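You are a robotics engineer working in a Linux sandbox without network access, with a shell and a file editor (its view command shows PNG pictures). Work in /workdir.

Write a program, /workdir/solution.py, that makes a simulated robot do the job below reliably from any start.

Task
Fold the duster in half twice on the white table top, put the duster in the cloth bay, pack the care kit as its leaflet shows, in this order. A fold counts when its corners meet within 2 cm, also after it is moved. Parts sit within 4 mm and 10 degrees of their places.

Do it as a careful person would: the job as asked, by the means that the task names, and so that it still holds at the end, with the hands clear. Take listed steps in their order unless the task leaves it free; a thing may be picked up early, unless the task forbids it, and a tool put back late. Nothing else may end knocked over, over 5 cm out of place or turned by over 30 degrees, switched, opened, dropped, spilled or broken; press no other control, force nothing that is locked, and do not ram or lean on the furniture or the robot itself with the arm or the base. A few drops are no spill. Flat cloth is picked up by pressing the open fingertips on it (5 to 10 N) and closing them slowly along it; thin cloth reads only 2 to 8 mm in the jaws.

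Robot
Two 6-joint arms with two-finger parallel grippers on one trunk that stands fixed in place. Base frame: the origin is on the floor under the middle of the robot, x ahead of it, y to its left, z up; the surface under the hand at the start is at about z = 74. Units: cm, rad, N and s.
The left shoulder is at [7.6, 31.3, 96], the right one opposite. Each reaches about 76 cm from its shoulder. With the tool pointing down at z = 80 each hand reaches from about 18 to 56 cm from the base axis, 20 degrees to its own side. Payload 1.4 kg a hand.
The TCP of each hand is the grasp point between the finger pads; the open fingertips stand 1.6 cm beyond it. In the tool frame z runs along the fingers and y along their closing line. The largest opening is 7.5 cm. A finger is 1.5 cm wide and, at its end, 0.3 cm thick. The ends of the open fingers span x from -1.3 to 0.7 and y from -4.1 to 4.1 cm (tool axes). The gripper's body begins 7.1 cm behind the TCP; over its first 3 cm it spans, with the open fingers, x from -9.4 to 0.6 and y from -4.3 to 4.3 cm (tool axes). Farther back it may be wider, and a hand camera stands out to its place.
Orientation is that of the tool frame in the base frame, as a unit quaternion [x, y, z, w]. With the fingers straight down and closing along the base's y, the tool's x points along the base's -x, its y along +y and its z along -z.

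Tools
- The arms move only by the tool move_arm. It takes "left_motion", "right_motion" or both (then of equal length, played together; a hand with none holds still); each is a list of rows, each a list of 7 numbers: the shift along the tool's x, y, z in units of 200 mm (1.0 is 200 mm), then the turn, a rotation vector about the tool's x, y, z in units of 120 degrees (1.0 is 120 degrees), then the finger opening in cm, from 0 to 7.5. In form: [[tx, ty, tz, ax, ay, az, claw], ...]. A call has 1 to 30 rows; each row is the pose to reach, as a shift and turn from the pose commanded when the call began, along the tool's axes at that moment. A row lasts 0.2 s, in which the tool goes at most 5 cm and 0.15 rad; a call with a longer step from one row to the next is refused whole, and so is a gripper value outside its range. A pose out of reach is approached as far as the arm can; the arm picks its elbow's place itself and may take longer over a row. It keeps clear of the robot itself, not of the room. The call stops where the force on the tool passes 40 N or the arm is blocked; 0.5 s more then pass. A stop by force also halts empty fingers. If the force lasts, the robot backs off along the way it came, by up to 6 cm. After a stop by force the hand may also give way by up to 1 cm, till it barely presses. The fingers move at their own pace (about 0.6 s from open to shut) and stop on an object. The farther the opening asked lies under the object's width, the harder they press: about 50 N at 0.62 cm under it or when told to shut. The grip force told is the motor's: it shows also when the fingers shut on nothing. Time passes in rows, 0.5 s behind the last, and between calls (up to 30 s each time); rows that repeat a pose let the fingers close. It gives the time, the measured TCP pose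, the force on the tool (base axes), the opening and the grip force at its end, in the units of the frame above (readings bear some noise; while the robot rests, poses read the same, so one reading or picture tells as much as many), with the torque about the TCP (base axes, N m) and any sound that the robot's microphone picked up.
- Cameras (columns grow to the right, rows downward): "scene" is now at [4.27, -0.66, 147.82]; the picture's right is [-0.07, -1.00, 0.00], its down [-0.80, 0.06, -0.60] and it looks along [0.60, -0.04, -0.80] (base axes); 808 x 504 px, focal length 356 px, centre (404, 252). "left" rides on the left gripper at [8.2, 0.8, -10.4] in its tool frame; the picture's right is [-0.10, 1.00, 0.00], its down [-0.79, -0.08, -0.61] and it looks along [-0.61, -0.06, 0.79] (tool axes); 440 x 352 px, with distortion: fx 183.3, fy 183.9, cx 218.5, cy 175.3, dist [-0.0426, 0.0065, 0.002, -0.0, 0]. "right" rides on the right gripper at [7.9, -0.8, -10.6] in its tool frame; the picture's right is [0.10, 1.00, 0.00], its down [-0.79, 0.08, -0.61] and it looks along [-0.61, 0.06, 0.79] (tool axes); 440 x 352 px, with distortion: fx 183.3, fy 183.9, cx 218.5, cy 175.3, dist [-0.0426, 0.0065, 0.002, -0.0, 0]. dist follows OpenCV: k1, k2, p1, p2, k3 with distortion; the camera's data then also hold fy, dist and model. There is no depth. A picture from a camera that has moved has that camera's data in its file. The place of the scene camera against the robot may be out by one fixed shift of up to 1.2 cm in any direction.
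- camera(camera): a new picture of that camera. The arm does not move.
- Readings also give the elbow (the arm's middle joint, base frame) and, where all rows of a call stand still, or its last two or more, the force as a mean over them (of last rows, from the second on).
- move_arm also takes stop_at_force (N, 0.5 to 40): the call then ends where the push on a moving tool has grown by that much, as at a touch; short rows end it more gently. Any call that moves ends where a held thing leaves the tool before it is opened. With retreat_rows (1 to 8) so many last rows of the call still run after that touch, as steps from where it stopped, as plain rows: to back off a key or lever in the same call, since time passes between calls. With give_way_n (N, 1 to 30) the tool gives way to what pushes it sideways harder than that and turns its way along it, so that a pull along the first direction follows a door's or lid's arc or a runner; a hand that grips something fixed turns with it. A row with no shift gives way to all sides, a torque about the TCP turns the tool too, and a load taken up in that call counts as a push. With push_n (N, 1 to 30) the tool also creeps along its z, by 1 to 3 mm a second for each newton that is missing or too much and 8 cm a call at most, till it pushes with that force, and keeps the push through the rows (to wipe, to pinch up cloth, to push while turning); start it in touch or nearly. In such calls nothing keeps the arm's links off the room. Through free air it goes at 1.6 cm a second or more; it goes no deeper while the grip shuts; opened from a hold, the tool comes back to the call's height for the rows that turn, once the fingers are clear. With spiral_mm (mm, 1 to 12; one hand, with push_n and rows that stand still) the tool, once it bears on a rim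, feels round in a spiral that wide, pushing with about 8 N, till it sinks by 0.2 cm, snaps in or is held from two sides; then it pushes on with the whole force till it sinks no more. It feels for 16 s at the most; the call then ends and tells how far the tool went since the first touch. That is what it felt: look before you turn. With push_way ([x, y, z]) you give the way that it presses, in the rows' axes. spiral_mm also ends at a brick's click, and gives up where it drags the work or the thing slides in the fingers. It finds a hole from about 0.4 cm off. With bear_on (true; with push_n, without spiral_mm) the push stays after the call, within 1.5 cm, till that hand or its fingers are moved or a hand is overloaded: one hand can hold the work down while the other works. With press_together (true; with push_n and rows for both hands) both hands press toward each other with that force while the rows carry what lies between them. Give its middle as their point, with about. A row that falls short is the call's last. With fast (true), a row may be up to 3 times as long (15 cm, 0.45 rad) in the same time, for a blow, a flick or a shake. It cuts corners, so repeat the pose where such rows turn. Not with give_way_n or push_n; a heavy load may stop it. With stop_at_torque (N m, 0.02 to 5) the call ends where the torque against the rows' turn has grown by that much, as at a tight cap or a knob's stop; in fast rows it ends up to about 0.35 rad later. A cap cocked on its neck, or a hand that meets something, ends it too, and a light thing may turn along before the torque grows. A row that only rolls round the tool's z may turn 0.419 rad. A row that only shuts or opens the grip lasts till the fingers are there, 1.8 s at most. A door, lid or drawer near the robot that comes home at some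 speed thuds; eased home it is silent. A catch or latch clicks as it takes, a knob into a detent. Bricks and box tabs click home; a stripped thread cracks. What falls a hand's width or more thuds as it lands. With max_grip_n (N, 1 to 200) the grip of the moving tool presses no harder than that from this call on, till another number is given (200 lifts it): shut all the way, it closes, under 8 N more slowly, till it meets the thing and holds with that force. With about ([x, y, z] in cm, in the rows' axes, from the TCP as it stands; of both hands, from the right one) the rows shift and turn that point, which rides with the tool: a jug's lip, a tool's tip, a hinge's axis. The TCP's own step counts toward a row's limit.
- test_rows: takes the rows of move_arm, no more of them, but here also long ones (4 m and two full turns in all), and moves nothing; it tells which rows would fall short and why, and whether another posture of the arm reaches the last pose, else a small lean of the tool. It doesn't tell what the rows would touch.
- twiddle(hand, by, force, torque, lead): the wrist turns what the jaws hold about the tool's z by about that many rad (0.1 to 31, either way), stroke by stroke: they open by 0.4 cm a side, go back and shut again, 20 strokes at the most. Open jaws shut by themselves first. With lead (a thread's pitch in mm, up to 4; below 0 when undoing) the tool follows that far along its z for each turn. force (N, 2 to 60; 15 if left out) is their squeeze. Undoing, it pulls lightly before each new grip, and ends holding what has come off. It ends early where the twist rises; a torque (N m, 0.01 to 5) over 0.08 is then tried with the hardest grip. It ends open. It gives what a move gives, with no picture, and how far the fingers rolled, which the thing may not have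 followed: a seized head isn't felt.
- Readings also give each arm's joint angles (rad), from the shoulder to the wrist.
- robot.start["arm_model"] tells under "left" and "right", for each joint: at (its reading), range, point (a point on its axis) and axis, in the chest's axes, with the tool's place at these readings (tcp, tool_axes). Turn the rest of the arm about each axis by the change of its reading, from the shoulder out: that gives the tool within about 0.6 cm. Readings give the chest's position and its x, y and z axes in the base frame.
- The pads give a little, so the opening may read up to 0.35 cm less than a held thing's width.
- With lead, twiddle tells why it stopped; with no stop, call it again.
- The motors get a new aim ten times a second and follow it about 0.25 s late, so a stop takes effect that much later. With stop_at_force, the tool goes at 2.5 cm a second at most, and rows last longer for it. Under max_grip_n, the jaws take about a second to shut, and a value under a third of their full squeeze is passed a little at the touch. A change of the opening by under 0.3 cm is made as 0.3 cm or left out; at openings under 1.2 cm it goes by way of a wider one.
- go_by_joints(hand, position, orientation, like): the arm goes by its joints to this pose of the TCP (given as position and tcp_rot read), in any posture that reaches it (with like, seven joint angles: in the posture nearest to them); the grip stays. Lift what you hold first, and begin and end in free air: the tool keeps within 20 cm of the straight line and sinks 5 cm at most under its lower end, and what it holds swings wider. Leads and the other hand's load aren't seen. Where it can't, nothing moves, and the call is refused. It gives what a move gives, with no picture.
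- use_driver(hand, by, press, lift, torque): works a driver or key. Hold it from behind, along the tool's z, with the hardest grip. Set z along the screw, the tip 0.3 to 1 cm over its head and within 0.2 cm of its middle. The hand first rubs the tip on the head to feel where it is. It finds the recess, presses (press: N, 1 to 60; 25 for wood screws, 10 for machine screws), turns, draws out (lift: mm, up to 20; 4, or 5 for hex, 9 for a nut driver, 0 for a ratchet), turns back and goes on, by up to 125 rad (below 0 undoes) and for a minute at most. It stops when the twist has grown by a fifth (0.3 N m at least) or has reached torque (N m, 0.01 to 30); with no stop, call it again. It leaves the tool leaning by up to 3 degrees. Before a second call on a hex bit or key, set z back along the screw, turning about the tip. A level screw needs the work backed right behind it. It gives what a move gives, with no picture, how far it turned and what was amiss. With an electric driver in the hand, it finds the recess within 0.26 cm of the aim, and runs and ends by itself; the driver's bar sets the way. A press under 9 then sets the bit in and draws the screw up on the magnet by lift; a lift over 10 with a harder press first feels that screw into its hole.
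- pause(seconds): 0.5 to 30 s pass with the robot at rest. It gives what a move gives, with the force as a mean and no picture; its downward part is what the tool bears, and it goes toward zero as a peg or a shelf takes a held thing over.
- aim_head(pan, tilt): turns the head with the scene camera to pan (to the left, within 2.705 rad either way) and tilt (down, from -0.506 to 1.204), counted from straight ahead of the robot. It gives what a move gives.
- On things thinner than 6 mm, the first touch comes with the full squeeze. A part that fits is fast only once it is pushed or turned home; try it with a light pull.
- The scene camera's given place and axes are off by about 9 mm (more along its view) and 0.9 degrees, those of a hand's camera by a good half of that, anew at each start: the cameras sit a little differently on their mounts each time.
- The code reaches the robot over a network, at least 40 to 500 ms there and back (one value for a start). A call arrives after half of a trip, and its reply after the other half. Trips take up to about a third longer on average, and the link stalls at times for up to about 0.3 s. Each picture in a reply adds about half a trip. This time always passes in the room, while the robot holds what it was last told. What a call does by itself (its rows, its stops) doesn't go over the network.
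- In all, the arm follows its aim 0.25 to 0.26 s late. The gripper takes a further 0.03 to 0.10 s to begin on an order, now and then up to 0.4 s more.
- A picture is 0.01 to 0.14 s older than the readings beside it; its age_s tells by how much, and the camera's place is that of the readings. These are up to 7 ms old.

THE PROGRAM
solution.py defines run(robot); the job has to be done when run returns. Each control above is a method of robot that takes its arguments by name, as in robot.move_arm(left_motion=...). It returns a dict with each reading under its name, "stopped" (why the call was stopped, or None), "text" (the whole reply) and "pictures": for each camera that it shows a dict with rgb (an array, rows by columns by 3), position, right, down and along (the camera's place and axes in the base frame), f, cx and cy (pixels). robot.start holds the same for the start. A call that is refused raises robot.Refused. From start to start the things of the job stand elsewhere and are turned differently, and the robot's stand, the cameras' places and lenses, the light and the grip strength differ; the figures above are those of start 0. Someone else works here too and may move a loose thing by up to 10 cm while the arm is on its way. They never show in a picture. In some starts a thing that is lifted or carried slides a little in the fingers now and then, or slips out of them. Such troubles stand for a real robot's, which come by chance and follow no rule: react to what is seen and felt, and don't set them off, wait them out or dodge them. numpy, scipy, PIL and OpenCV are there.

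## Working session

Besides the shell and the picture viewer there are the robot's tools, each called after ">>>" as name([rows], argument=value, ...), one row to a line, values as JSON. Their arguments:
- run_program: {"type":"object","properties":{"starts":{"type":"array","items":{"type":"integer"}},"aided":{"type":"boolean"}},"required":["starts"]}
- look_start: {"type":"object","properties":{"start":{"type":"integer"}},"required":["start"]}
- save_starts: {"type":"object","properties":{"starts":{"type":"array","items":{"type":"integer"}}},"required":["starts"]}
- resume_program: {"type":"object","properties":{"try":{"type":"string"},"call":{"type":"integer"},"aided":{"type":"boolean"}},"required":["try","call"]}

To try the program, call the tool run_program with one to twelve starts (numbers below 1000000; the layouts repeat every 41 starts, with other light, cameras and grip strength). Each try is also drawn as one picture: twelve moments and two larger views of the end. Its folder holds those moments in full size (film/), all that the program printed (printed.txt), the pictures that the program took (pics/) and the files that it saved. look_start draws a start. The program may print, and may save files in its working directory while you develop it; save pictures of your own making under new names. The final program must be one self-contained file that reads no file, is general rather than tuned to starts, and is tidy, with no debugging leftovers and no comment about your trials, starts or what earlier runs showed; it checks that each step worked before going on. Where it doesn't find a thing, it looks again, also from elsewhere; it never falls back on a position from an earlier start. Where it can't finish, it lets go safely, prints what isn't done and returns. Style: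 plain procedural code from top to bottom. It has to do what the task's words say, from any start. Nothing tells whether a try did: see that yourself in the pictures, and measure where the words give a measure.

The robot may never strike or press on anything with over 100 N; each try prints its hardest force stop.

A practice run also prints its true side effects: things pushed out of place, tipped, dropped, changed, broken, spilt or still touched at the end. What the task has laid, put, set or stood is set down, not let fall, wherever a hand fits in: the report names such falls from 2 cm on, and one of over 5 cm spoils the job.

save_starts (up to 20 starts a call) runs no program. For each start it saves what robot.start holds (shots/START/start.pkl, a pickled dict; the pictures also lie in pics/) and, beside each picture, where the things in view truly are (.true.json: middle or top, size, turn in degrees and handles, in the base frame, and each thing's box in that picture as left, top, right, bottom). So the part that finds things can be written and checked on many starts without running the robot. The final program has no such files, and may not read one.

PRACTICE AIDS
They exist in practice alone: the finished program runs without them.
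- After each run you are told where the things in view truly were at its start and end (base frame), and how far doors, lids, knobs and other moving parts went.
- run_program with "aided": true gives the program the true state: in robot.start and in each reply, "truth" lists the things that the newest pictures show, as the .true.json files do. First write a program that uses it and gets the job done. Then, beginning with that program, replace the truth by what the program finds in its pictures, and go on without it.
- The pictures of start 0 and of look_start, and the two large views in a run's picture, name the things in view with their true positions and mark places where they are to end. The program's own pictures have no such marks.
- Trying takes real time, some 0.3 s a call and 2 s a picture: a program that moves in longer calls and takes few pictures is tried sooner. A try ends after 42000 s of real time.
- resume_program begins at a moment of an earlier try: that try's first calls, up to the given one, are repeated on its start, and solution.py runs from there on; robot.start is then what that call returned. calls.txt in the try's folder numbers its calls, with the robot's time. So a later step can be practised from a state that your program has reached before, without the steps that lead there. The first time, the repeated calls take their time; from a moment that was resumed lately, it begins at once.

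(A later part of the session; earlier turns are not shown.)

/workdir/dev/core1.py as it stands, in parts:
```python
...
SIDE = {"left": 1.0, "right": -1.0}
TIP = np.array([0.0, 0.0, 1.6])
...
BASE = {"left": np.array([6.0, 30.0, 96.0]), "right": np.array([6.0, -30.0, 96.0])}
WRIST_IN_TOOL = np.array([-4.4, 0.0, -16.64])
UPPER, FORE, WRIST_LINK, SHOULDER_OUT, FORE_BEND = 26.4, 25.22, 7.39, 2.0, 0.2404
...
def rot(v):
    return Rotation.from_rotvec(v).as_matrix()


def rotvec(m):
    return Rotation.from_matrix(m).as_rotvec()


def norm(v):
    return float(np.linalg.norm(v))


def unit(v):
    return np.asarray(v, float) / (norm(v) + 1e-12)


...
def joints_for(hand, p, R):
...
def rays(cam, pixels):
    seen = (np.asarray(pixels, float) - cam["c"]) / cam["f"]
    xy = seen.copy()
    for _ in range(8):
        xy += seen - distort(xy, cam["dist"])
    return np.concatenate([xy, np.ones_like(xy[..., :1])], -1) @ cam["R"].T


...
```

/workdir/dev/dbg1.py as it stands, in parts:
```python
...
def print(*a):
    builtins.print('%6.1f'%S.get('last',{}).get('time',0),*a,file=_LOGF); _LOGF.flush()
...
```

```bash
cd /workdir; cat dev/cl2.py dev/t3.py dev/t6.py; ls runs/016_start3; cat runs/016_start3/log.txt
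```

```text
# ---------------------------------------------------------------- the duster

def cloth_mask(rgb):
    r, g, b = np.moveaxis(cv2.GaussianBlur(rgb, (0, 0), 0.7).astype(np.float32) + 2, -1, 0)
    mask = ((r > 1.3 * g) & (r < 2.4 * g) & (r > 2.5 * b) & (r > 35)).astype(np.uint8)
    return cv2.morphologyEx(mask, cv2.MORPH_CLOSE, np.ones((3, 3), np.uint8))


def cloth_outline(cam, z, near, radius):
    """The outline, on the level z, of the largest orange patch that comes within radius of near."""
    best, most = None, 12.0
    for contour in cv2.findContours(cloth_mask(cam["rgb"]), cv2.RETR_EXTERNAL, cv2.CHAIN_APPROX_NONE)[0]:
        if len(contour) < 30:
            continue
        points = on_plane(cam, contour[:, 0], z)[:, :2]
        apart = np.linalg.norm(points - near, axis=1)
        points = points[apart < 55]
        if apart.min() < radius and len(points) > 20:
            area = cv2.contourArea(points.astype(np.float32))
            if area > most:
                best, most = points, area
    return best


def middle_of(outline):
    m = cv2.moments(outline.astype(np.float32))
    return np.array([m["m10"], m["m01"]]) / m["m00"]


def see_cloth(tag=""):
    cam = picture("scene")
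    outline = cloth_outline(cam, TABLE_Z + 0.2, S["zone"]["middle"], 25)
    top(tag, cam)  # DEV
    if outline is None:
        raise Failed("the duster is not to be seen")
    return outline


def farthest(points, direction):
    reach = points @ direction
    return points[reach > reach.max() - 0.15].mean(0)


def tip_pose(hand, tip, yaw=None, pitch=0.0, headroom=0.0):
    """The pose that has the fingertips at tip, leaning no more than the reach needs."""
    tip = np.asarray(tip, float)
    yaw = bearing(hand, tip) if yaw is None else yaw
    for lean in np.arange(pitch, 1.55, 0.03):
        R = tool(yaw, lean)
        if min(margin(hand, tip - R @ TIP + UP * up, R) for up in (0, headroom)) > 0.1:
            break
    return tip - R @ TIP, R


def tip_of(hand):
    p, R = S["pose"][hand]
    return p + R @ TIP


def press_down(hand, openings, force):
    """Presses the fingertips straight down on what lies under them while the fingers move."""
    p, R = S["aim"][hand]
    rows = [{hand: (p - UP * 0.04 * (k + 1), R, opening)} for k, opening in enumerate(openings)]
    return play(rows, push_n=force, push_way=[float(v) for v in R.T @ -UP])


def let_up(hand, height):
    """Lifts the hand after pressing and takes the pose reached as the commanded one."""
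    straight(hand, S["aim"][hand][0] + UP * height)
    S["aim"][hand] = S["pose"][hand]


def find_corner(hand, guess, out, yaw=None, width=3.0, feel=True):
    """Finds a corner of the duster with the hand's camera and feels the table's height there."""
    place = guess + S["shift"][hand]
    z = S["floor"][hand]
    p, R = tip_pose(hand, at(place, z), yaw, headroom=6)
    S["grip"][hand] = width
    here = S["aim"][hand]
    high = max(here[0][2], z + 12)
    travel({hand: [(at(here[0], high), here[1]), (p + UP * 10, R), (p + UP * 6, R)]})
    for look in range(2 if feel else 1):
        cam = picture(hand)
        outline = cloth_outline(cam, z + 0.2, place, 7)
        if outline is None:
            return None
        place = farthest(outline[np.linalg.norm(outline - place, axis=1) < 7], out)
        print("corner", hand, look, place, "z", z, "guess", guess)  # DEV
        if look == 0 and feel:
            straight(hand, at(place + 3.0 * out, z + 2) - R @ TIP, R)
            press_down(hand, [width] * 10, 3)
            z = tip_of(hand)[2] - 0.1
            st(hand, "felt")  # DEV
            let_up(hand, 4)
            straight(hand, at(place, z + 4) - R @ TIP, R)
    keep(cam, hand + "_corner", [at(place, z + 0.2)])  # DEV
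    S["shift"][hand] = 0.5 * (S["shift"][hand] + place - guess)
    S["floor"][hand] = z
    return at(place, z), R


def pinch(hand, tip, R, width=3.0, force=6):
    S["grip"][hand] = width
    play(rows_through([{hand: (tip + UP * up - R @ TIP, R, width)} for up in (4, 2, 0.6)], 3.0))
    closing = [float(v) for v in np.arange(width - 0.4, 0.5, -0.4)]
    if not press_down(hand, [width] * 5 + closing + [0.0] * 4, force):
        press_down(hand, [0.0] * 4, force)
    st(hand, "pinch")  # DEV
    print("   asked", tip, "got", tip_of(hand))  # DEV
    let_up(hand, 3.5)
    st(hand, "up")  # DEV
    return gap(hand) > 0.07


def take_corner(hand, guess, out, yaw=None, inset=1.4):
    found = find_corner(hand, guess, out, yaw)
    for deeper in (0.0, 1.0, 2.0):
        if found is not None and pinch(hand, found[0] - at(out, 0) * (inset + deeper), found[1]):
            return True
    return False


def let_go(*hands):
    play([{hand: (S["aim"][hand][0] + UP * 0.05 * k, S["aim"][hand][1], opening) for hand in hands}
          for k, opening in enumerate([0.6, 1.2, 1.8, 2.4, 2.4], 1)])
    travel({hand: [(S["aim"][hand][0] + UP * 7, S["aim"][hand][1])] for hand in hands}, step=2.5)


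def both_poses(x, y, z, span, pitch=0.0):
    return {hand: tip_pose(hand, [x, y + SIDE[hand] * span / 2, S["floor"][hand] + z], -0.4 * SIDE[hand], pitch)
            for hand in SIDE}


def both_through(stations, step=3.0):
    poses = [both_poses(*station) for station in stations]
    return travel({hand: [pose[hand] for pose in poses] for hand in SIDE}, step=step)


def stretch(x, y, z, span):
    """Draws the hands apart till the cloth between them is taut; gives their distance then."""
    both_through([(x, y, z, span)])
    while span < 44:
        span += 2.5
        both_through([(x, y, z, span)])
        apart = norm(tip_of("left") - tip_of("right"))
        print("stretch", span, round(apart, 2), gap("left"), gap("right"))  # DEV
        if span - apart > 1.5:
            break
    return apart

exec(open('core0.py').read()); exec(open('vis0.py').read())
import pickle
from scipy.optimize import least_squares
np.set_printoptions(suppress=True,precision=2,linewidth=200)
def rect(cx,cy,hx,hy,z,n=(6,6),sides=(0,1,2,3)):
    P=[];N=[]
    for s in sides:
        k=n[s%2]; t=((np.arange(k)+.5)/k*2-1)*(0.8 if k<10 else 0.95)
        if s%2==0:
            sg=1 if s==0 else -1
            P+=[[cx+sg*hx,cy+a*hy,z] for a in t];N+=[[sg,0,0]]*k
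        else:
            sg=1 if s==1 else -1
            P+=[[cx+a*hx,cy+sg*hy,z] for a in t];N+=[[0,sg,0]]*k
    return np.array(P,float),np.array(N,float)
def circ(cx,cy,r,z,n=24):
    a=np.arange(n)*2*np.pi/n; N=np.stack([np.cos(a),np.sin(a),0*a],1)
    return N*r+[cx,cy,z],N
names='zf xb yb rb rt rp xs y1 y2 hs cx cy xl lx ly wall'.split()
M0=np.array([3.2,-8.7,6.8,2.3,3.0,1.7,-14.93,5.44,9.13,1.02,1.43,2.96,-16.75,0.55,1.32,0.5])
def model(m):
    zf,xb,yb,rb,rt,rp,xs,y1,y2,hs,cx,cy,xl,lx,ly,wall=m; lx=.55
    E=[circ(xb,yb,rb,zf),circ(xb,0,rt,zf),circ(xb,-yb,rp,zf),rect(xs,0,cx,cy,zf,(8,4))]
    for y in(y1,y2,-y1,-y2): E+=[rect(xs,y,hs,hs,zf,(3,3)),rect(xl,y,lx,ly,zf,(4,2),(0,1,3))]
    E+=[rect(6.35,0,11,11,3.4,(20,20),(0,1,3)),rect(6.35,0,11-wall,11-wall,3.4,(20,20)),rect(-11,0,6.35,11,zf,(20,12),(1,2,3))]
    return np.vstack([e[0] for e in E]),np.vstack([e[1] for e in E])
def gripper_mask(cam):
    g=cv2.GaussianBlur(cam['rgb'],(0,0),1).astype(float)
    m=np.zeros(g.shape[:2],np.uint8)
    for poly in ([(160,143),(172,150),(168,260),(260,260),(255,158),(266,150),(345,250),(345,352),(60,352),(60,245)],):
        cv2.fillPoly(m,[np.array(poly)],1)
    return cv2.dilate(m,np.ones((15,15),np.uint8))
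def find(cam,P,N,reach):
    u=project(cam,P); t=project(cam,P+0.05*np.cross(N,UP))-u; t/=np.linalg.norm(t,axis=1)[:,None]
    n=np.stack([-t[:,1],t[:,0]],1)
    s=np.arange(-reach-1,reach+1.01,0.5)
    im=cam['sq']
    prof=sum(sample(im,u[:,None]+s[None,:,None]*n[:,None]+k*t[:,None]) for k in(-1,0,1))/3
    g=np.linalg.norm(prof[:,2:]-prof[:,:-2],axis=2); s=s[1:-1]
    i=np.argmax((g*np.exp(-0.5*(s/reach)**2))[:,1:-1],1)+1; k=np.arange(len(P))
    a,b,c=g[k,i-1],g[k,i],g[k,i+1]
    off=s[i]+0.5*np.clip(0.5*(a-c)/np.minimum(a-2*b+c,-1e-6),-1,1)
    ok=(u[:,0]>6)&(u[:,0]<433)&(u[:,1]>6)&(u[:,1]<345)&(b>0.35)&(b>=a)&(b>=c)
    ui=np.clip(u.round().astype(int),0,[439,351]); ok&=cam['mask'][ui[:,1],ui[:,0]]==0
    return u+off[:,None]*n,n,ok
def fit(cam,P,N,x,reaches):
    for reach in reaches:
        q,n,ok=find(moved(cam,x),P,N,reach)
        r=least_squares(lambda x:((project(moved(cam,x),P[ok])-q[ok])*n[ok]).sum(1),x,loss='cauchy',f_scale=reach/5,x_scale=[1,1,1,.03,.03,.03]); x=r.x
    return x,(np.abs(r.fun)<0.6).sum(),ok.sum()
if __name__=='__main__':
  V=[]
  for s,c in ((0,[43.1,-34.5,74]),(1,[43.1,-39.5,74]),(5,[43.1,-44.5,74])):
    L=pickle.load(open(f'../runs/005_start{s}/log.pkl','rb'))
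    P,N=model(M0);P=P+c
    prev=None
    for i,l in enumerate(L):
        if l['hand']!='right' or l['tag']: continue
        cam=camera_of(l['cam']); cam['sq']=np.sqrt(cam['rgb'].astype(np.float32)+4); cam['mask']=gripper_mask(cam)
        best=None; rng=np.random.default_rng(0)
        for k in range(25):
            x0=np.r_[rng.normal(0,.5,3),rng.normal(0,.035,3)]
            if prev is not None and k<12: x0=prev+x0*0.4*(k>0)
            try: x,good,n=fit(cam,P,N,x0,(10,7,4,2,1.5))
            except Exception: continue
            if best is None or good>best[1]: best=(x,good,n)
            if good>0.8*n and n>100: break
        if best[1]>60 and best[1]>.7*best[2]: prev=best[0]; V.append(dict(s=s,i=i,cam=cam,c=np.array(c),x=best[0],l=l))
        print(s,i,best[0][:3],np.degrees(best[0][3:]),best[1:])
  pickle.dump(V,open('/tmp/V.pkl','wb'))
exec(open('core0.py').read()); exec(open('vis0.py').read())
import pickle
from scipy.optimize import least_squares
np.set_printoptions(suppress=True,precision=2,linewidth=200)
res=[];acc={}
for s in range(31):
    d=pickle.load(open(f'../shots/{s}/start.pkl','rb'))
    for h in SIDE:
        cam=camera_of(d['pictures'][h]); p=np.array(d[h+'_position']);R=Rot.from_quat(d[h+'_tcp_rot']).as_matrix()
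        cam=dict(cam,p=R.T@(cam['p']-p),R=R.T@cam['R'])
        g=cv2.resize(cam['rgb'].max(2),None,fx=4,fy=4,interpolation=cv2.INTER_CUBIC)
        tips=[]
        for sg in(1,-1):
            u=project(cam,[0.6,sg*3.87,1.6]); u4=((u+.5)*4).astype(int)
            roi=g[u4[1]-70:u4[1]+90,u4[0]-70:u4[0]+70]
            lo=np.percentile(roi,8);hi=np.percentile(roi[:40],50)
            n,lab,stt,_=cv2.connectedComponentsWithStats((roi<(lo+hi)/2).astype(np.uint8))
            k=1+np.argmax(stt[1:,4]); ys,xs=np.nonzero(lab==k)
            if ys.min()<3 or hi<110: break
            tips.append((np.array([xs[ys<ys.min()+4].mean(),ys.min()-.5])+u4-70+.5)/4-.5)
        if len(tips)<2: continue
        r=least_squares(lambda x:(project(dict(cam,p=cam['p']+x),[[0.6,3.87,1.6],[0.6,-3.87,1.6]])-tips).ravel(),np.zeros(3))
        if abs(r.fun).max()<1 and abs(r.x).max()<1.5:
            res.append(r.x); c=dict(cam,p=cam['p']+r.x)
            acc.setdefault(h,[]).append(c)
res=np.array(res);print(len(res),res.mean(0),np.median(res,0),res.std(0),abs(res).max(0))
pickle.dump(acc,open('/tmp/acc.pkl','wb'))
k=40;ims=[]
for h in SIDE:
  row=[]
  for sg in(1,-1):
    Z,X=np.meshgrid(-8+np.arange(10*k)/k,-10+np.arange(11*k+20)/k,indexing='ij')
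    im=np.median([sample(c['rgb'],project(c,np.stack([X,0*X+sg*3.75,Z],-1))) for c in acc[h]],0).astype(np.uint8)
    im=(np.sqrt(im/255)*255).astype(np.uint8)
    for a in range(12): cv2.line(im,(a*k,0),(a*k,999),(255,0,0) if a!=10 else (0,0,255),1); cv2.line(im,(0,a*k),(999,a*k),(255,0,0) if a!=8 else (0,0,255),1)
    row.append(im)
  Z,Y=np.meshgrid(-8+np.arange(10*k)/k,-8+np.arange(16*k)/k,indexing='ij')
  im=np.median([sample(c['rgb'],project(c,np.stack([0*Y+0.6,Y,Z],-1))) for c in acc[h]],0).astype(np.uint8)
  im=(np.sqrt(im/255)*255).astype(np.uint8)
  for a in range(16): cv2.line(im,(a*k,0),(a*k,999),(255,0,0) if a!=8 else (0,0,255),1); cv2.line(im,(0,a*k),(999,a*k),(255,0,0) if a!=8 else (0,0,255),1)
  ims.append(np.hstack(row+[im]))
cv2.imwrite('/tmp/m.png',np.vstack(ims))
calls.txt
film
film.png
log.pkl
log.txt
pics
printed.txt
solution.py
  43.4    PLAY None ["left hand out of reach, approached as far as the arm can: row 24 (row 24: the arm would meet the robot's body; short by 0.3 cm and 0.017 rad)"]
  62.4 touch right p [26.1, -24.01, 75.54] F [0.2, -0.1, 3.0] gap 1.0 0.1 None
  76.8 touch left p [26.01, -12.9, 75.76] F [0.0, -1.4, 4.3] gap 1.04 0.0 None
  91.1 touch right p [56.01, -25.99, 75.73] F [-0.4, 0.2, 4.0] gap 1.0 0.3 None
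```

```bash
cd /workdir; python -c "
import json
d=json.load(open('shots/3/pics/000_scene.true.json'))
for t in d['things']: print(t)
"; python - <<'E'
import pickle
d=pickle.load(open('/workdir/shots/3/start.pkl','rb'))
print(d.keys()); print(d['arm_model']); 
for k,v in d['pictures'].items(): print(k,{a:b for a,b in v.items() if a!='rgb'})
E
```

```text
{'name': 'duster', 'centre': [41.4, -12.6, 76.3], 'corners': [[46.6, -2.1, 74.8], [42.1, -0.7, 74.6], [34.6, -18.4, 74.5], [45.4, -19.8, 77.5]], 'top_z': 80.3, 'own_corners': [[35.3, -12.5, 74.1], [38.0, -22.5, 74.1], [36.0, -12.8, 78.3], [43.4, -1.0, 74.1]], 'lies_open': 0.23, 'box': [388, 195, 482, 252]}
{'name': 'white table top', 'top': [51.0, -12.0, 74.0], 'size': [118.0, 68.0], 'yaw': -90.0}
{'name': 'cloth bay', 'top': [44.5, -44.5, 74.4], 'size': [20.8, 20.8], 'yaw': -90.0}
{'name': 'worktop oil bottle', 'centre': [43.5, 22.1, 79.6], 'size': [4.4, 4.4, 11.2], 'yaw': 58.0, 'tilt': 0, 'foot_top_z': [74.0, 85.2], 'box': [270, 203, 301, 242]}
{'name': 'green beeswax tin', 'centre': [58.4, 14.6, 76.3], 'size': [5.9, 5.9, 4.6], 'yaw': -46.0, 'tilt': 0, 'foot_top_z': [74.0, 78.6], 'box': [307, 159, 335, 189]}
{'name': 'touch up pot', 'centre': [21.3, 33.6, 76.9], 'size': [3.2, 3.2, 5.8], 'yaw': 46.0, 'tilt': 0, 'foot_top_z': [74.0, 79.8], 'box': [211, 318, 240, 340]}
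{'name': 'cork block', 'centre': [27.5, 25.6, 77.7], 'size': [5.7, 2.7, 7.5], 'yaw': -114.0, 'tilt': 0, 'foot_top_z': [74.0, 81.5], 'box': [244, 279, 287, 309]}
{'name': 'brown filler stick', 'centre': [71.5, 26.5, 77.0], 'size': [1.9, 1.9, 6.0], 'yaw': 82.0, 'tilt': 0, 'foot_top_z': [74.0, 80.0], 'box': [267, 125, 283, 146]}
{'name': 'white filler stick', 'centre': [46.7, 13.8, 77.0], 'size': [1.9, 1.9, 6.0], 'yaw': -99.0, 'tilt': 0, 'foot_top_z': [74.0, 80.0], 'box': [317, 202, 332, 222]}
{'name': 'black filler stick', 'centre': [62.8, 26.2, 77.0], 'size': [1.9, 1.9, 6.0], 'yaw': 148.0, 'tilt': 0, 'foot_top_z': [74.0, 80.0], 'box': [265, 150, 283, 173]}
{'name': 'yellow filler stick', 'centre': [29.0, 3.0, 77.0], 'size': [1.9, 1.9, 6.0], 'yaw': -102.0, 'tilt': 0, 'foot_top_z': [74.0, 80.0], 'box': [369, 269, 381, 288]}
{'name': 'folded shorts', 'centre': [36.0, 68.8, 76.4], 'size': [31.7, 27.8, 1.6], 'yaw': -89.0, 'tilt': 0, 'foot_top_z': [75.3, 77.4], 'box': [0, 218, 146, 337]}
{'name': 'folded shorts', 'centre': [35.4, 67.9, 74.8], 'size': [31.7, 27.8, 1.6], 'yaw': -91.0, 'tilt': 0, 'foot_top_z': [73.7, 75.8], 'box': [47, 224, 153, 341]}
{'name': 'care kit caddy', 'centre': [38.1, -44.5, 75.7], 'size': [22.0, 34.7, 3.4], 'yaw': -90.0, 'tilt': 0, 'foot_top_z': [74.0, 77.4], 'box': [520, 158, 641, 303]}
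dict_keys(['stopped', 'text', 'time', 'left_position', 'left_tcp_rot', 'left_ft_force', 'left_wrist_torque', 'left_finger_gap', 'left_gripper_force', 'left_joint angles', 'left_elbow', 'right_position', 'right_tcp_rot', 'right_ft_force', 'right_wrist_torque', 'right_finger_gap', 'right_gripper_force', 'right_joint angles', 'right_elbow', 'chest position', 'chest axes', 'head pan, tilt', 'pictures', 'arm_model'])
{'left': {'at': [-0.57526, 0.07714, 0.0, 1.61583, 1.44077, 1.58162, -0.5716], 'range': [[-2.58309, 3.01942], [-1.53589, 2.05949], [0.0, 0.0], [0.03491, 3.05433], [-1.53589, 1.53589], [0.03491, 3.10669], [-2.05949, 2.05949]], 'point': [[6.0, 30.0, -4.09], [7.68, 31.09, 0.0], [7.68, 31.09, 0.0], [9.39, 32.19, 26.32], [30.4, 45.82, 29.29], [33.76, 48.01, 21.92], [30.45, 45.9, 18.36]], 'axis': [[0.0, 0.0, -1.0], [-0.5441, 0.839, 0.0], [0.0, 0.0, 0.0], [-0.5441, 0.839, 0.0], [-0.5441, 0.839, 0.0], [0.839, 0.5441, 0.0078], [-0.0006, -0.0133, 0.9999]], 'slides': [False, False, False, False, False, False, False], 'tcp': [26.06, 46.06, 5.26], 'tool_axes': [[-1.0, -0.0038, -0.0007], [-0.0039, 0.9999, 0.0133], [0.0006, 0.0133, -0.9999]]}, 'right': {'at': [0.48887, 0.18204, 0.0, 1.59122, 1.36397, 1.56573, 0.48834], 'range': [[-2.58309, 3.01942], [-1.53589, 2.05949], [0.0, 0.0], [0.03491, 3.05433], [-1.53589, 1.53589], [0.03491, 3.10669], [-2.05949, 2.05949]], 'point': [[6.0, -30.0, -4.09], [7.76, -29.06, 0.0], [7.76, -29.06, 0.0], [11.98, -26.81, 25.96], [34.24, -14.98, 26.92], [37.75, -13.11, 19.53], [34.27, -14.94, 15.99]], 'axis': [[0.0, 0.0, 1.0], [-0.4697, 0.8828, 0.0], [0.0, 0.0, 0.0], [-0.4697, 0.8828, 0.0], [-0.4697, 0.8828, 0.0], [-0.8828, -0.4697, -0.0044], [0.0015, 0.0066, -1.0]], 'slides': [False, False, False, False, False, False, False], 'tcp': [29.89, -14.85,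 2.88], 'tool_axes': [[-1.0, -0.0005, -0.0015], [-0.0005, 1.0, 0.0066], [0.0015, 0.0066, -1.0]]}}
scene {'position': array([  2.43,  -0.75, 146.12]), 'right': array([-0.1063, -0.9943,  0.    ]), 'down': array([-0.9032,  0.0965, -0.4182]), 'along': array([ 0.4158, -0.0444, -0.9084]), 'f': 350.0, 'cx': 404.0, 'cy': 252.0, 'age_s': 0.05}
right {'position': array([ 21.92, -15.69, 109.48]), 'right': array([-0.0986,  0.9951,  0.0064]), 'down': array([0.7858, 0.0739, 0.6141]), 'along': array([ 0.6105,  0.0656, -0.7893]), 'f': 183.3, 'cx': 218.5, 'cy': 175.3, 'fy': 183.9, 'dist': array([-0.0426,  0.0065,  0.002 , -0.    ,  0.    ]), 'model': 'radial', 'age_s': 0.025}
left {'position': array([ 18.12,  46.69, 111.92]), 'right': array([0.0932, 0.9956, 0.0132]), 'down': array([ 0.7869, -0.0819,  0.6117]), 'along': array([ 0.61  , -0.0466, -0.7911]), 'f': 183.3, 'cx': 218.5, 'cy': 175.3, 'fy': 183.9, 'dist': array([-0.0426,  0.0065,  0.002 , -0.    ,  0.    ]), 'model': 'radial', 'age_s': 0.028}
```

```bash
cd /workdir; cat > dev/m16.py <<'E'
import pickle,sys,cv2,numpy as np
d=pickle.load(open(f'/workdir/runs/016_start{sys.argv[1]}/log.pkl','rb'))
ims=[]
for l in d['log']:
    if l['name']=='scene': continue
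    im=l['cam']['rgb'][::-1,::-1,::-1].copy()
    im=cv2.resize(im,None,fx=0.72,fy=0.72,interpolation=cv2.INTER_AREA)
    cv2.putText(im,l['name'][0]+' '+l['tag'],(4,14),0,0.5,(0,0,255),1); ims.append(im)
while len(ims)%6: ims.append(0*ims[0])
cv2.imwrite('/tmp/m.png',np.vstack([np.hstack(ims[i:i+6]) for i in range(0,len(ims),6)]))
cv2.imwrite('/tmp/s.png',d['log'][0]['cam']['rgb'][:,:,::-1])
E
python dev/m16.py 3
```

```text
(no output)
```

View /tmp/m.png

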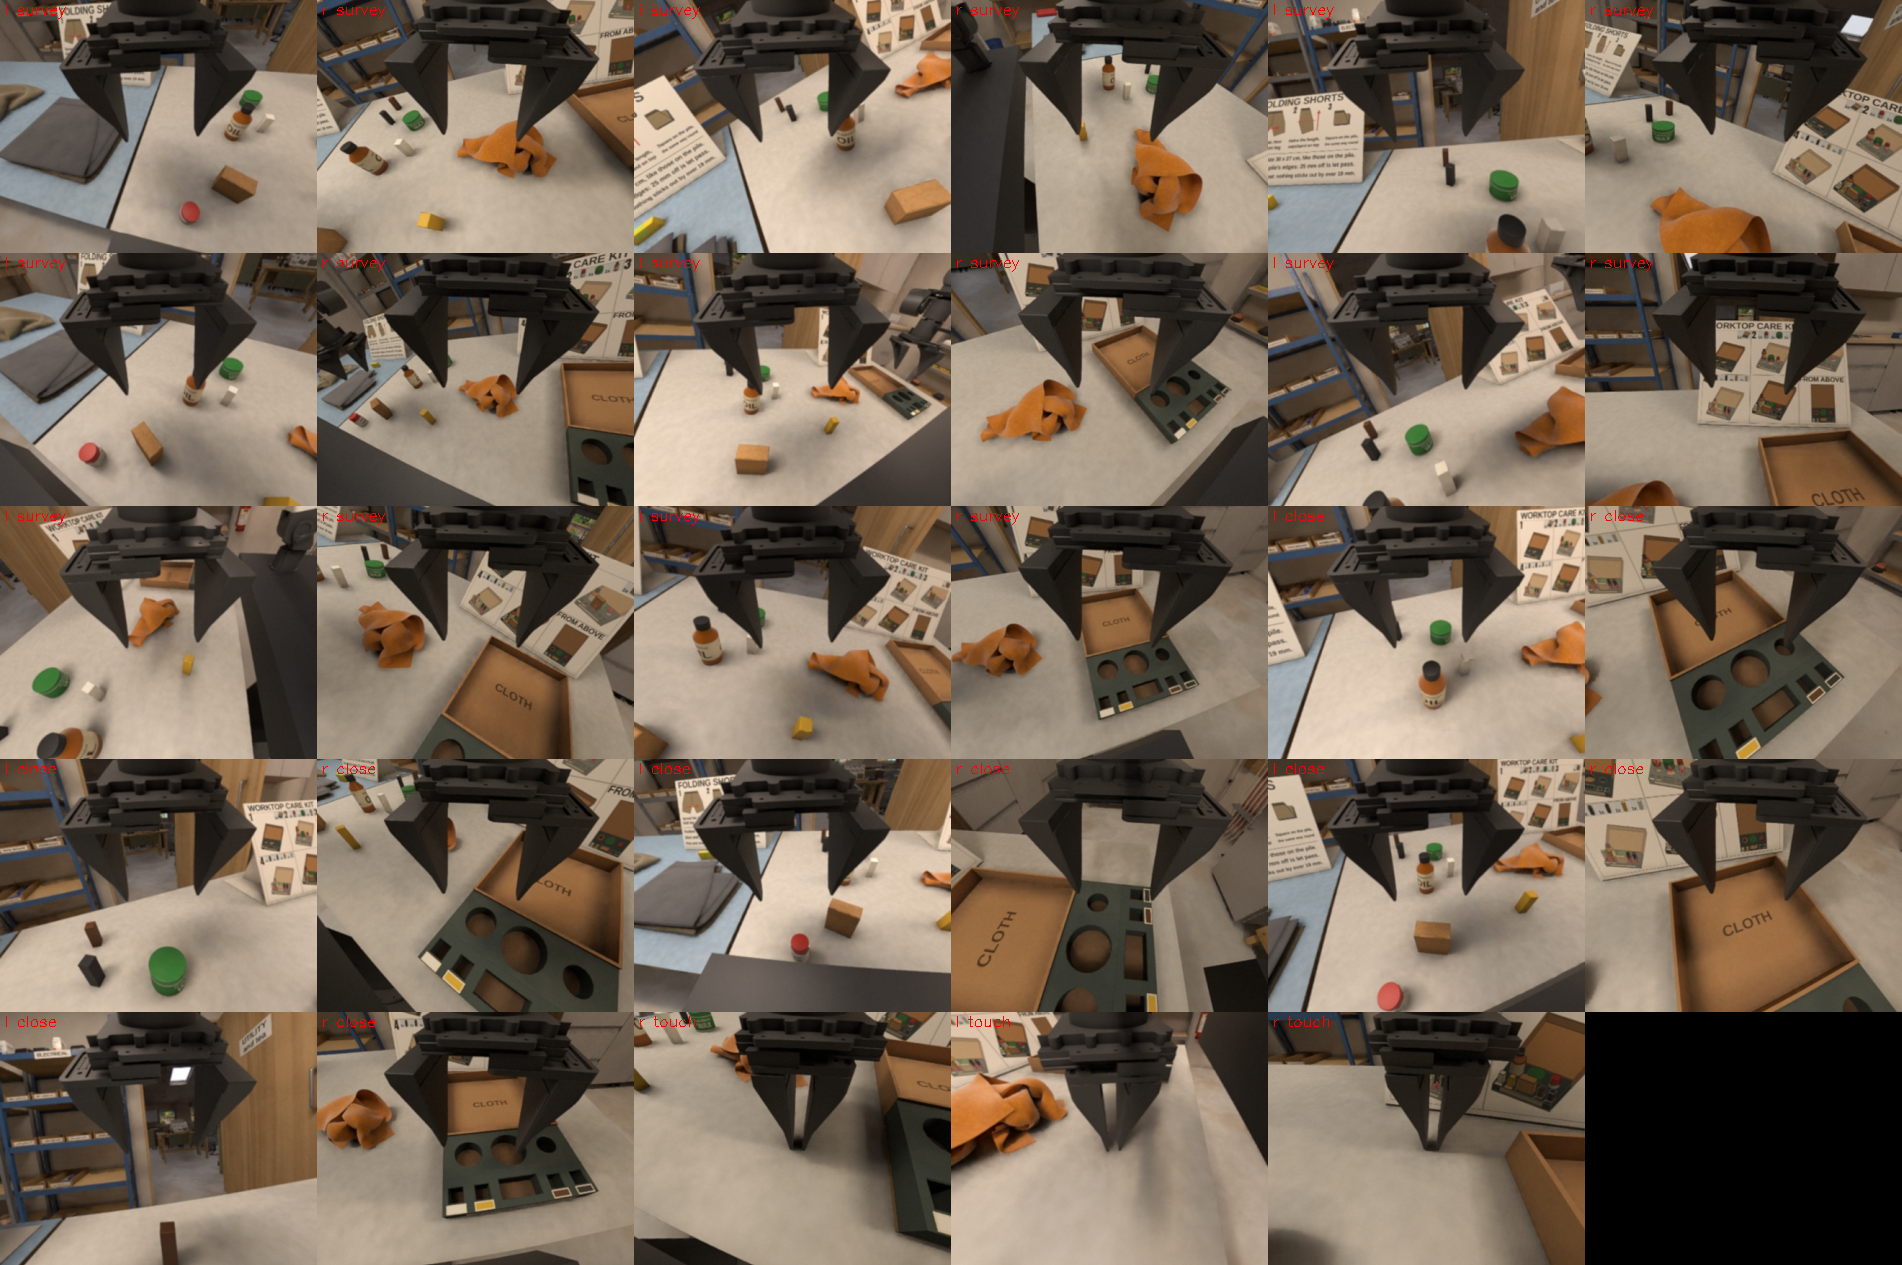

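View /tmp/s.png

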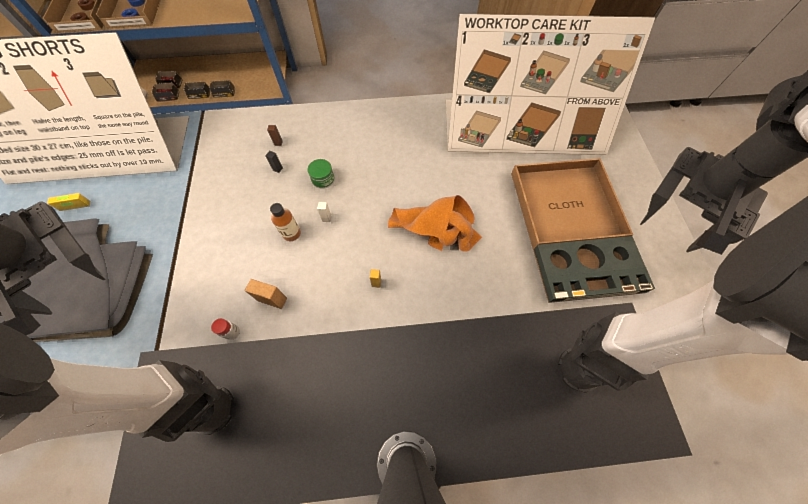

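```bash
cd /workdir/dev; cat > k1.py <<'E'
exec(open('core1.py').read())
import pickle,sys,time
np.set_printoptions(suppress=True,precision=2,linewidth=200)
def ry(a):
    c,s=math.cos(a),math.sin(a); return np.array([[c,0,s],[0,1,0],[-s,0,c]])
def rz(a):
    c,s=math.cos(a),math.sin(a); return np.array([[c,-s,0],[s,c,0],[0,0,1]])
def rx(a):
    c,s=math.cos(a),math.sin(a); return np.array([[1,0,0],[0,c,-s],[0,s,c]])
def fk(hand,q):
    turn=rz(q[0]); aim=q[1]+q[2]+q[3]; fore=q[1]+q[2]-FORE_BEND
    out=SHOULDER_OUT+UPPER*math.sin(q[1])+FORE*math.sin(fore)+WRIST_LINK*math.sin(aim)
    high=UPPER*math.cos(q[1])+FORE*math.cos(fore)+WRIST_LINK*math.cos(aim)
    R=turn@ry(aim-math.pi)@rx(q[4])@np.diag([-1.,1,-1])@rz(q[5])
    return BASE[hand]+turn@[out,0,high]-R@WRIST_IN_TOOL,R
def load(s,run='016'):
    d=pickle.load(open(f'../runs/{run}_start{s}/log.pkl','rb')); V=[]
    for l in d['log']:
        v=dict(l); h=l['name']
        if h!='scene':
            p=np.array(l['last'][h+'_position']);R=Rotation.from_quat(l['last'][h+'_tcp_rot']).as_matrix()
            v['pose']=(p,R); v['q']=joints_for(h,p,R); v['rel']=(R.T@(l['cam']['p']-p),R.T@l['cam']['R']); v['gap']=l['last'][h+'_finger_gap']
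            v['qr']=np.array(l['last'][h+'_joint angles'])
        V.append(v)
    return V,d['start']
if __name__=='__main__':
    V,start=load(3)
    for v in V[1:]:
        print(v['name'],v['q'],np.array(v['qr']),v['rel'][0],np.degrees(rotvec(v['rel'][1])), norm(fk(v['name'],v['q'])[0]-v['pose'][0]))
E
python k1.py; python -c "
import pickle
d=pickle.load(open('/workdir/runs/016_start3/log.pkl','rb')); print(d['log'][3]['last']['text'])"
```

```text
left [ 0.38 -0.04  1.98  1.2  -0.    0.07] [-0.38 -0.04  0.    1.98  1.2   1.57 -0.07] [  7.96   0.72 -10.61] [-28.44 -31.4   91.9 ] 1.0048591735576161e-14
right [0.52 0.24 1.77 0.91 0.15 0.62] [0.52 0.24 0.   1.77 0.91 1.43 0.62] [  8.01  -0.75 -10.62] [-30.57 -27.76  80.99] 0.0
left [-0.02  0.12  1.91  0.87  0.15  0.47] [ 0.01  0.12  0.    1.91  0.87  1.72 -0.47] [  7.91   0.88 -10.7 ] [-28.45 -31.4   91.72] 2.1316282072803006e-14
right [ 0.7   0.33  1.59  1.18  0.03 -0.49] [ 0.7   0.33  0.    1.59  1.18  1.54 -0.49] [  7.96  -0.77 -10.62] [-30.57 -27.84  81.07] 1.3873790429220374e-14
left [-0.02  0.2   1.77  0.63  0.06 -0.09] [0.02 0.2  0.   1.77 0.63 1.63 0.09] [  7.91   0.85 -10.64] [-28.62 -31.31  91.59] 1.5888218580782548e-14
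right [ 0.54  0.34  1.62  0.7  -0.29  0.07] [0.54 0.34 0.   1.62 0.7  1.86 0.07] [  7.97  -0.74 -10.64] [-30.62 -27.78  81.03] 0.0
left [-0.12  0.04  1.95  1.15  0.   -0.72] [0.12 0.04 0.   1.95 1.15 1.57 0.72] [  8.     0.82 -10.72] [-28.42 -31.14  91.81] 1.4210854715202004e-14
right [ 0.17 -0.24  2.    1.22  0.31 -0.13] [ 0.17 -0.24  0.    2.    1.22  1.26 -0.13] [  8.08  -0.79 -10.65] [-30.84 -27.53  81.16] 1.4210854715202004e-14
left [-0.16 -0.25  2.01  1.21 -0.32  0.13] [ 0.16 -0.25  0.    2.01  1.22  1.25 -0.13] [  7.91   0.77 -10.69] [-28.45 -31.37  91.75] 1.5888218580782548e-14
right [0.13 0.03 1.95 1.16 0.01 0.72] [0.13 0.03 0.   1.95 1.16 1.56 0.72] [  7.96  -0.77 -10.63] [-30.54 -27.7   81.11] 1.4210854715202004e-14
left [-0.53  0.34  1.63  0.7   0.28 -0.07] [0.53 0.34 0.   1.63 0.7  1.85 0.07] [  7.88   0.81 -10.65] [-28.61 -31.32  91.68] 3.552713678800501e-15
right [ 0.01  0.2   1.77  0.63 -0.05  0.09] [0.01 0.2  0.   1.77 0.63 1.62 0.09] [  7.95  -0.79 -10.62] [-30.58 -27.81  81.17] 1.4210854715202004e-14
left [-0.7   0.33  1.6   1.18 -0.02  0.48] [ 0.7   0.33  0.    1.6   1.18  1.55 -0.48] [  7.98   0.82 -10.69] [-28.52 -31.36  91.77] 2.3092638912203256e-14
right [ 0.02  0.14  1.89  0.87 -0.15 -0.48] [ 0.02  0.14  0.    1.89  0.87  1.72 -0.48] [  7.95  -0.77 -10.62] [-30.59 -27.75  81.11] 1.4210854715202004e-14
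left [-0.53  0.26  1.74  0.92 -0.14 -0.62] [0.53 0.26 0.   1.74 0.92 1.43 0.62] [  7.94   0.79 -10.66] [-28.38 -31.35  91.58] 7.105427357601002e-15
right [-0.36 -0.03  1.98  1.19 -0.   -0.07] [-0.36 -0.03  0.    1.98  1.19  1.57 -0.07] [  8.02  -0.72 -10.72] [-30.36 -27.64  81.17] 1.0658141036401503e-14
left [-0.2   0.51  1.42  1.11 -0.    0.01] [ 0.2   0.51  0.    1.42  1.11  1.57 -0.01] [  7.95   0.8  -10.67] [-28.41 -31.38  91.64] 7.944109290391274e-15
right [-0.56  0.29  2.    0.85  0.   -0.01] [-0.56  0.29  0.    2.    0.85  1.57 -0.01] [  7.89  -0.69 -10.58] [-30.54 -27.64  81.06] 1.0658141036401503e-14
left [-0.28  0.98  0.65  1.12  0.   -0.  ] [0.28 0.97 0.   0.65 1.11 1.57 0.  ] [  7.93   0.82 -10.67] [-28.46 -31.45  91.74] 1.7763568394002505e-15
right [-0.19  0.17  2.16  0.82  0.   -0.77] [-0.18  0.17  0.    2.16  0.82  1.57 -0.77] [  7.95  -0.77 -10.67] [-30.6  -27.74  80.96] 1.7404671430534633e-14
left [ 0.21 -0.36  2.35  1.03  0.   -0.  ] [-0.21 -0.35  0.    2.35  1.03  1.57  0.01] [  7.91   0.79 -10.67] [-28.45 -31.35  91.7 ] 2.1316282072803006e-14
right [-0.86  0.27  2.02  0.85  0.    0.61] [-0.86  0.27  0.    2.02  0.84  1.57  0.61] [  7.98  -0.8  -10.61] [-30.65 -27.69  81.14] 1.6280579355608324e-14
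left [-0.19 -0.1   2.17  0.99 -0.01 -0.  ] [ 0.19 -0.1   0.    2.17  0.99  1.56  0.  ] [  7.94   0.85 -10.64] [-28.41 -31.4   91.75] 0.0
right [-0.36  0.76  1.26  1.11 -0.    0.01] [-0.36  0.76  0.    1.26  1.11  1.57  0.01] [  7.95  -0.8  -10.62] [-30.75 -27.76  81.08] 0.0
left [-0.05  1.08  0.65  0.64 -0.01 -0.01] [0.05 1.07 0.   0.65 0.64 1.56 0.01] [  7.93   0.83 -10.66] [-28.54 -31.39  91.68] 1.4210854715202004e-14
right [-0.39  0.11  2.23  0.82  0.   -0.25] [-0.39  0.1   0.    2.23  0.81  1.57 -0.25] [  7.98  -0.81 -10.58] [-30.56 -27.7   81.09] 3.552713678800501e-15
right [ 0.29  0.36  2.44  0.34  0.   -0.01] [ 0.29  0.36  0.    2.44  0.34  1.57 -0.01] [  7.98  -0.72 -10.63] [-30.64 -27.77  81.04] 2.040878629308206e-14
left [-1.13  1.13  0.97  0.97 -0.02 -0.  ] [1.13 1.13 0.   0.97 0.97 1.55 0.  ] [  8.     0.8  -10.64] [-28.53 -31.36  91.74] 2.0175535360778957e-14
right [0.08 1.13 0.98 0.85 0.   0.  ] [0.08 1.13 0.   0.97 0.85 1.57 0.  ] [  7.92  -0.79 -10.63] [-30.64 -27.66  81.01] 1.4210854715202004e-14
time: 9.8
left_position: [37.72, 33.99, 92.92]
left_tcp_rot: [0.231, 0.963, 0.1, 0.1]
left_ft_force: [-1.6, -0.1, -1.7]
left_wrist_torque: [0.01, -0.03, 0.05]
left_finger_gap: 7.51
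left_gripper_force: 0.1
left_joint angles: [0.014, 0.122, 0.0, 1.906, 0.871, 1.721, -0.473]
left_elbow: [11.22, 29.9, 122.19]
right_position: [31.97, -9.96, 93.95]
right_tcp_rot: [-0.562, 0.827, 0.017, 0.018]
right_ft_force: [-1.7, -0.7, -1.3]
right_wrist_torque: [0.02, -0.03, -0.03]
right_finger_gap: 7.51
right_gripper_force: 0.0
right_joint angles: [0.705, 0.332, 0.0, 1.59, 1.18, 1.541, -0.489]
right_elbow: [14.1, -23.11, 121.0]
left joints allow a turn about the tool's z of: [1.571, -2.618]
right joints allow a turn about the tool's z of: [2.618, -1.571]
chest position: [0.01, 0.01, 95.98]
chest axes: [[1.0, 0.0, 0.0], [0.0, 1.0, 0.0], [0.0, 0.0, 1.0]]
head pan, tilt: [-0.106, 1.14]
```

```bash
cd /workdir/dev; cat > k2.py <<'E'
exec(open('k1.py').read().split("if __name__")[0])
HANDMASK=np.full((352,440),255,np.uint8)
cv2.fillPoly(HANDMASK,[np.array([(160,143),(172,150),(168,260),(260,260),(255,158),(266,150),(345,250),(345,352),(60,352),(60,245)])],0)
HANDMASK=cv2.erode(HANDMASK,np.ones((21,21),np.uint8))
def features(cam,hand):
    g=cv2.cvtColor(cam['rgb'],cv2.COLOR_RGB2GRAY)
    g=np.uint8(np.sqrt(g/255.)*255)
    sift=cv2.SIFT_create(1500,contrastThreshold=0.015)
    k,dsc=sift.detectAndCompute(g,None if hand=='scene' else HANDMASK)
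    u=np.array([p.pt for p in k])-0.25
    dsc=np.sqrt(dsc/dsc.sum(1,keepdims=True))
    r=rays(dict(cam,R=np.eye(3)),u)
    return r/np.linalg.norm(r,axis=1)[:,None],dsc,u,np.array([p.size for p in k])
def match(a,b,A,B,tol):
    ra,rb=a[0]@A[1].T,b[0]@B[1].T
    base=unit(B[0]-A[0])
    na=np.cross(base,ra); na/=np.linalg.norm(na,axis=1)[:,None]
    ok=(np.abs(na@rb.T)<tol)&((ra@base)[:,None]>(rb@base)[None]-tol)
    sim=np.where(ok,a[1]@b[1].T,0)
    j=sim.argmax(1); i=np.arange(len(j)); best=sim[i,j].copy(); mutual=sim.argmax(0)[j]==i
    sim[i,j]=0; second=sim.max(1)
    good=mutual&(1-best<0.62*(1-second))&(best>0.88)
    return i[good],j[good]
def campose(v,x):
    h=v['name']
    if h=='scene':
        d=x[-6:]; return v['cam']['p']+d[:3],rot(d[3:])@v['cam']['R']
    d=x[:NP] if h=='left' else x[NP:2*NP]
    p,R=fk(h,true_joints(h,v['q'],d))
    return p+R@(v['rel'][0]+d[6:9]),R@rot(d[9:12])@v['rel'][1]
NP=12
def true_joints(h,q,d): return q+d[:6]
PRI=np.r_[[0.025]*6,[0.4]*3,[0.008]*3]
def setup(s):
    V,start=load(s)
    for h in SIDE:
        W=[v for v in V if v['name']==h]
        rp=np.mean([v['rel'][0] for v in W],0); rR=Rotation.from_matrix([v['rel'][1] for v in W]).mean().as_matrix()
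        for v in W:
            R=v['cam']['R']@rR.T; p=v['cam']['p']-R@rp
            v['q']=joints_for(h,p,R); v['rel']=(rp,rR)
    for v in V: v['ft']=features(v['cam'],v['name'])
    return V
def solve(V,x,tol,scales,extra=None,verbose=True):
    P=[campose(v,x) for v in V]; I=[];J=[];RA=[];RB=[]
    for i in range(len(V)):
        for j in range(i):
            a,b=match(V[i]['ft'],V[j]['ft'],P[i],P[j],tol)
            if len(a)>=4: I+=[i]*len(a);J+=[j]*len(a);RA.append(V[i]['ft'][0][a]);RB.append(V[j]['ft'][0][b])
    I=np.array(I);J=np.array(J);RA=np.vstack(RA);RB=np.vstack(RB)
    pri=np.r_[PRI,PRI,[1.0]*3,[0.02]*3]
    def err(x):
        P=[campose(v,x) for v in V]; p=np.array([a[0] for a in P]);R=np.array([a[1] for a in P])
        a=np.einsum('nij,nj->ni',R[I],RA);b=np.einsum('nij,nj->ni',R[J],RB);t=p[J]-p[I]
        na,nb=np.cross(t,a),np.cross(t,b)
        return (na*b).sum(1)/np.sqrt((na**2).sum(1)+(nb**2).sum(1))*183
    for sc in scales:
        def res(x):
            e=err(x)/sc
            return np.r_[np.sign(e)*np.sqrt(np.log1p(e*e))*0.3,x/pri,extra(x) if extra else []]
        x=least_squares(res,x,x_scale=pri,max_nfev=12).x
    e=err(x)
    if verbose: print('n',len(e),'in1',(abs(e)<1).sum(),'med',np.median(abs(e)),'cross',sum((abs(e)<1)&np.array([V[i]['name']!=V[j]['name'] for i,j in zip(I,J)])),'scene',sum((abs(e)<1)&(J==0)))
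    return x,(I,J,e)
def show(x):
    for k in(0,NP): print('  q',np.degrees(x[k:k+6]),'mount',x[k+6:k+9],np.degrees(x[k+9:k+12]),x[k+12:k+NP])
    print('  scene',x[-6:-3],np.degrees(x[-3:]))
if __name__=='__main__':
  for s in (3,7,12,18,20,22):
    t0=time.time();V=setup(s); W=[v for v in V if v['tag']=='survey']; print(s,[len(v['ft'][0]) for v in W])
    x,_=solve(W,np.zeros(2*NP+6),0.13,(10,4,1.5)); x,_=solve(W,x,0.015,(1,0.7)); show(x)
    for v in V:
        if v['tag']=='touch':
            h=v['name']; p,R=fk(h,true_joints(h,v['q'],x[:NP] if h=='left' else x[NP:])); print('  touch',h,p+R@TIP,v['pose'][0]+v['pose'][1]@TIP)
    pickle.dump((V,x),open(f'/tmp/cal{s}.pkl','wb')); print(time.time()-t0)
E
python k2.py
```

```text
3 [1500, 202, 405, 461, 249, 626, 711, 231, 546, 288, 309, 432, 455, 205, 462, 309, 293]
n 2031 in1 1220 med 0.65148399447048 cross 545 scene 327
n 1958 in1 1626 med 0.3512133845825214 cross 799 scene 503
  q [-1.38 -0.59 -0.14 -1.09  1.59  0.45] mount [ 0.31  0.2  -0.21] [-0.54 -0.   -0.  ] []
  q [-0.88  0.9   0.5   1.27 -0.58  4.9 ] mount [ 0.15  0.54 -0.03] [-0.04 -0.16  0.35] []
  scene [-0.66  0.26  0.31] [-0.03 -0.24 -0.58]
  touch right [ 24.88 -24.45  73.68] [ 26.11 -24.01  73.94]
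  touch left [ 25.78 -13.94  74.62] [ 26.03 -13.01  74.16]
  touch right [ 55.2  -26.63  73.21] [ 56.31 -25.97  74.16]
2.3856000900268555
7 [1410, 288, 508, 396, 383, 577, 721, 248, 716, 347, 517, 419, 611, 186, 593, 364, 412]
n 2364 in1 1344 med 0.6337730529454113 cross 673 scene 382
n 2472 in1 1949 med 0.35416478164211673 cross 977 scene 546
  q [-0.98  0.55  0.55 -0.27  1.09 -0.81] mount [-0.16 -0.13 -0.05] [-0.05 -0.33 -0.05] []
  q [-0.3   1.05  0.92  1.19 -0.44  1.12] mount [ 0.53  0.17 -0.32] [-0.11  0.2   0.06] []
  scene [-0.65 -0.48  1.  ] [-0.1  -0.27 -0.95]
  touch right [ 24.6  -19.99  73.55] [ 26.   -19.01  73.96]
  touch left [25.56 -7.97 73.57] [26.12 -8.15 74.16]
  touch right [ 49.98 -21.28  72.91] [ 51.4  -20.67  73.95]
2.680466651916504
12 [1500, 189, 652, 489, 307, 547, 745, 163, 603, 271, 300, 373, 655, 149, 666, 351, 370]
n 2373 in1 1515 med 0.5813509805915253 cross 618 scene 347
n 2436 in1 2082 med 0.30270294636779016 cross 959 scene 547
  q [ 1.3   1.15 -0.96  0.17 -1.74 -0.48] mount [ 0.63 -0.12 -0.82] [-0.07 -0.28 -0.  ] []
  q [-0.    1.   -0.91 -2.3   2.23  1.01] mount [ 0.61  0.27 -0.5 ] [ 0.01 -0.32  0.02] []
  scene [ 0.1   0.24 -0.77] [-0.11  1.06  0.43]
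  touch right [ 27.33 -28.22  73.7 ] [ 25.97 -29.06  73.99]
  touch left [ 26.5  -17.94  74.04] [ 25.96 -18.17  74.62]
  touch right [ 57.4  -30.63  73.43] [ 56.22 -31.37  73.83]
2.27669358253479
18 [986, 336, 562, 354, 301, 722, 594, 344, 551, 429, 257, 461, 467, 389, 388, 371, 238]
n 2236 in1 1165 med 0.8920506811923398 cross 444 scene 234
n 2113 in1 1669 med 0.418814328081717 cross 724 scene 349
  q [ 0.31  0.47 -0.45 -0.59 -1.98 -1.64] mount [-0.24  0.4  -0.14] [-0.23 -0.27 -0.29] []
  q [-0.38  0.63 -0.02 -0.01 -0.16 -2.9 ] mount [ 0.33  0.19 -0.31] [-0.28  0.09 -0.36] []
  scene [-0.07 -0.13 -0.08] [-0.41  0.48 -0.11]
  touch right [ 37.28 -14.56  73.63] [ 37.25 -13.99  73.96]
  touch left [36.93 -3.73 73.97] [37.08 -3.12 74.23]
  touch right [ 71.5  -16.58  73.96] [ 71.58 -15.86  74.64]
2.379375457763672
20 [1500, 343, 454, 367, 353, 720, 626, 315, 530, 459, 328, 474, 434, 446, 459, 369, 297]
n 3203 in1 2103 med 0.5082461434509332 cross 1015 scene 411
n 3218 in1 2754 med 0.3161901096750999 cross 1427 scene 613
  q [-0.02  0.96 -0.35 -0.04  0.05 -1.9 ] mount [ 0.43 -0.06 -0.69] [ 0.45  0.04 -0.17] []
  q [-0.25  0.95 -0.24  0.01  1.19 -1.64] mount [ 0.61 -0.15 -0.78] [ 0.26 -0.32 -0.14] []
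  scene [ 1.07 -0.45 -0.63] [0.48 0.08 0.37]
  touch right [31.81 -8.87 73.66] [32.01 -8.83 74.09]
  touch left [31.91  1.82 73.63] [32.07  1.81 74.14]
  touch right [ 66.12 -11.04  73.6 ] [ 66.36 -10.95  74.43]
2.5413312911987305
22 [1288, 340, 393, 419, 275, 670, 649, 337, 502, 452, 321, 481, 442, 287, 378, 339, 246]
n 2040 in1 951 med 1.2144779364459097 cross 473 scene 251
n 1923 in1 1458 med 0.46788313815595095 cross 786 scene 401
  q [-0.26  0.53  0.88  0.29  1.76  0.69] mount [ 0.12 -0.15 -0.05] [ 0.13 -0.08  0.11] []
  q [ 0.54  0.76 -0.44 -0.71 -0.07  1.96] mount [ 0.09  0.11 -0.23] [ 0.11 -0.07  0.17] []
  scene [-1.15 -0.18  1.  ] [ 0.42 -0.22  0.21]
  touch right [ 27.37 -18.31  73.69] [ 27.21 -18.82  73.96]
  touch left [26.99 -7.22 73.55] [27.06 -8.23 74.2 ]
  touch right [ 61.31 -20.01  73.67] [ 61.13 -20.68  74.1 ]
2.102756977081299
```

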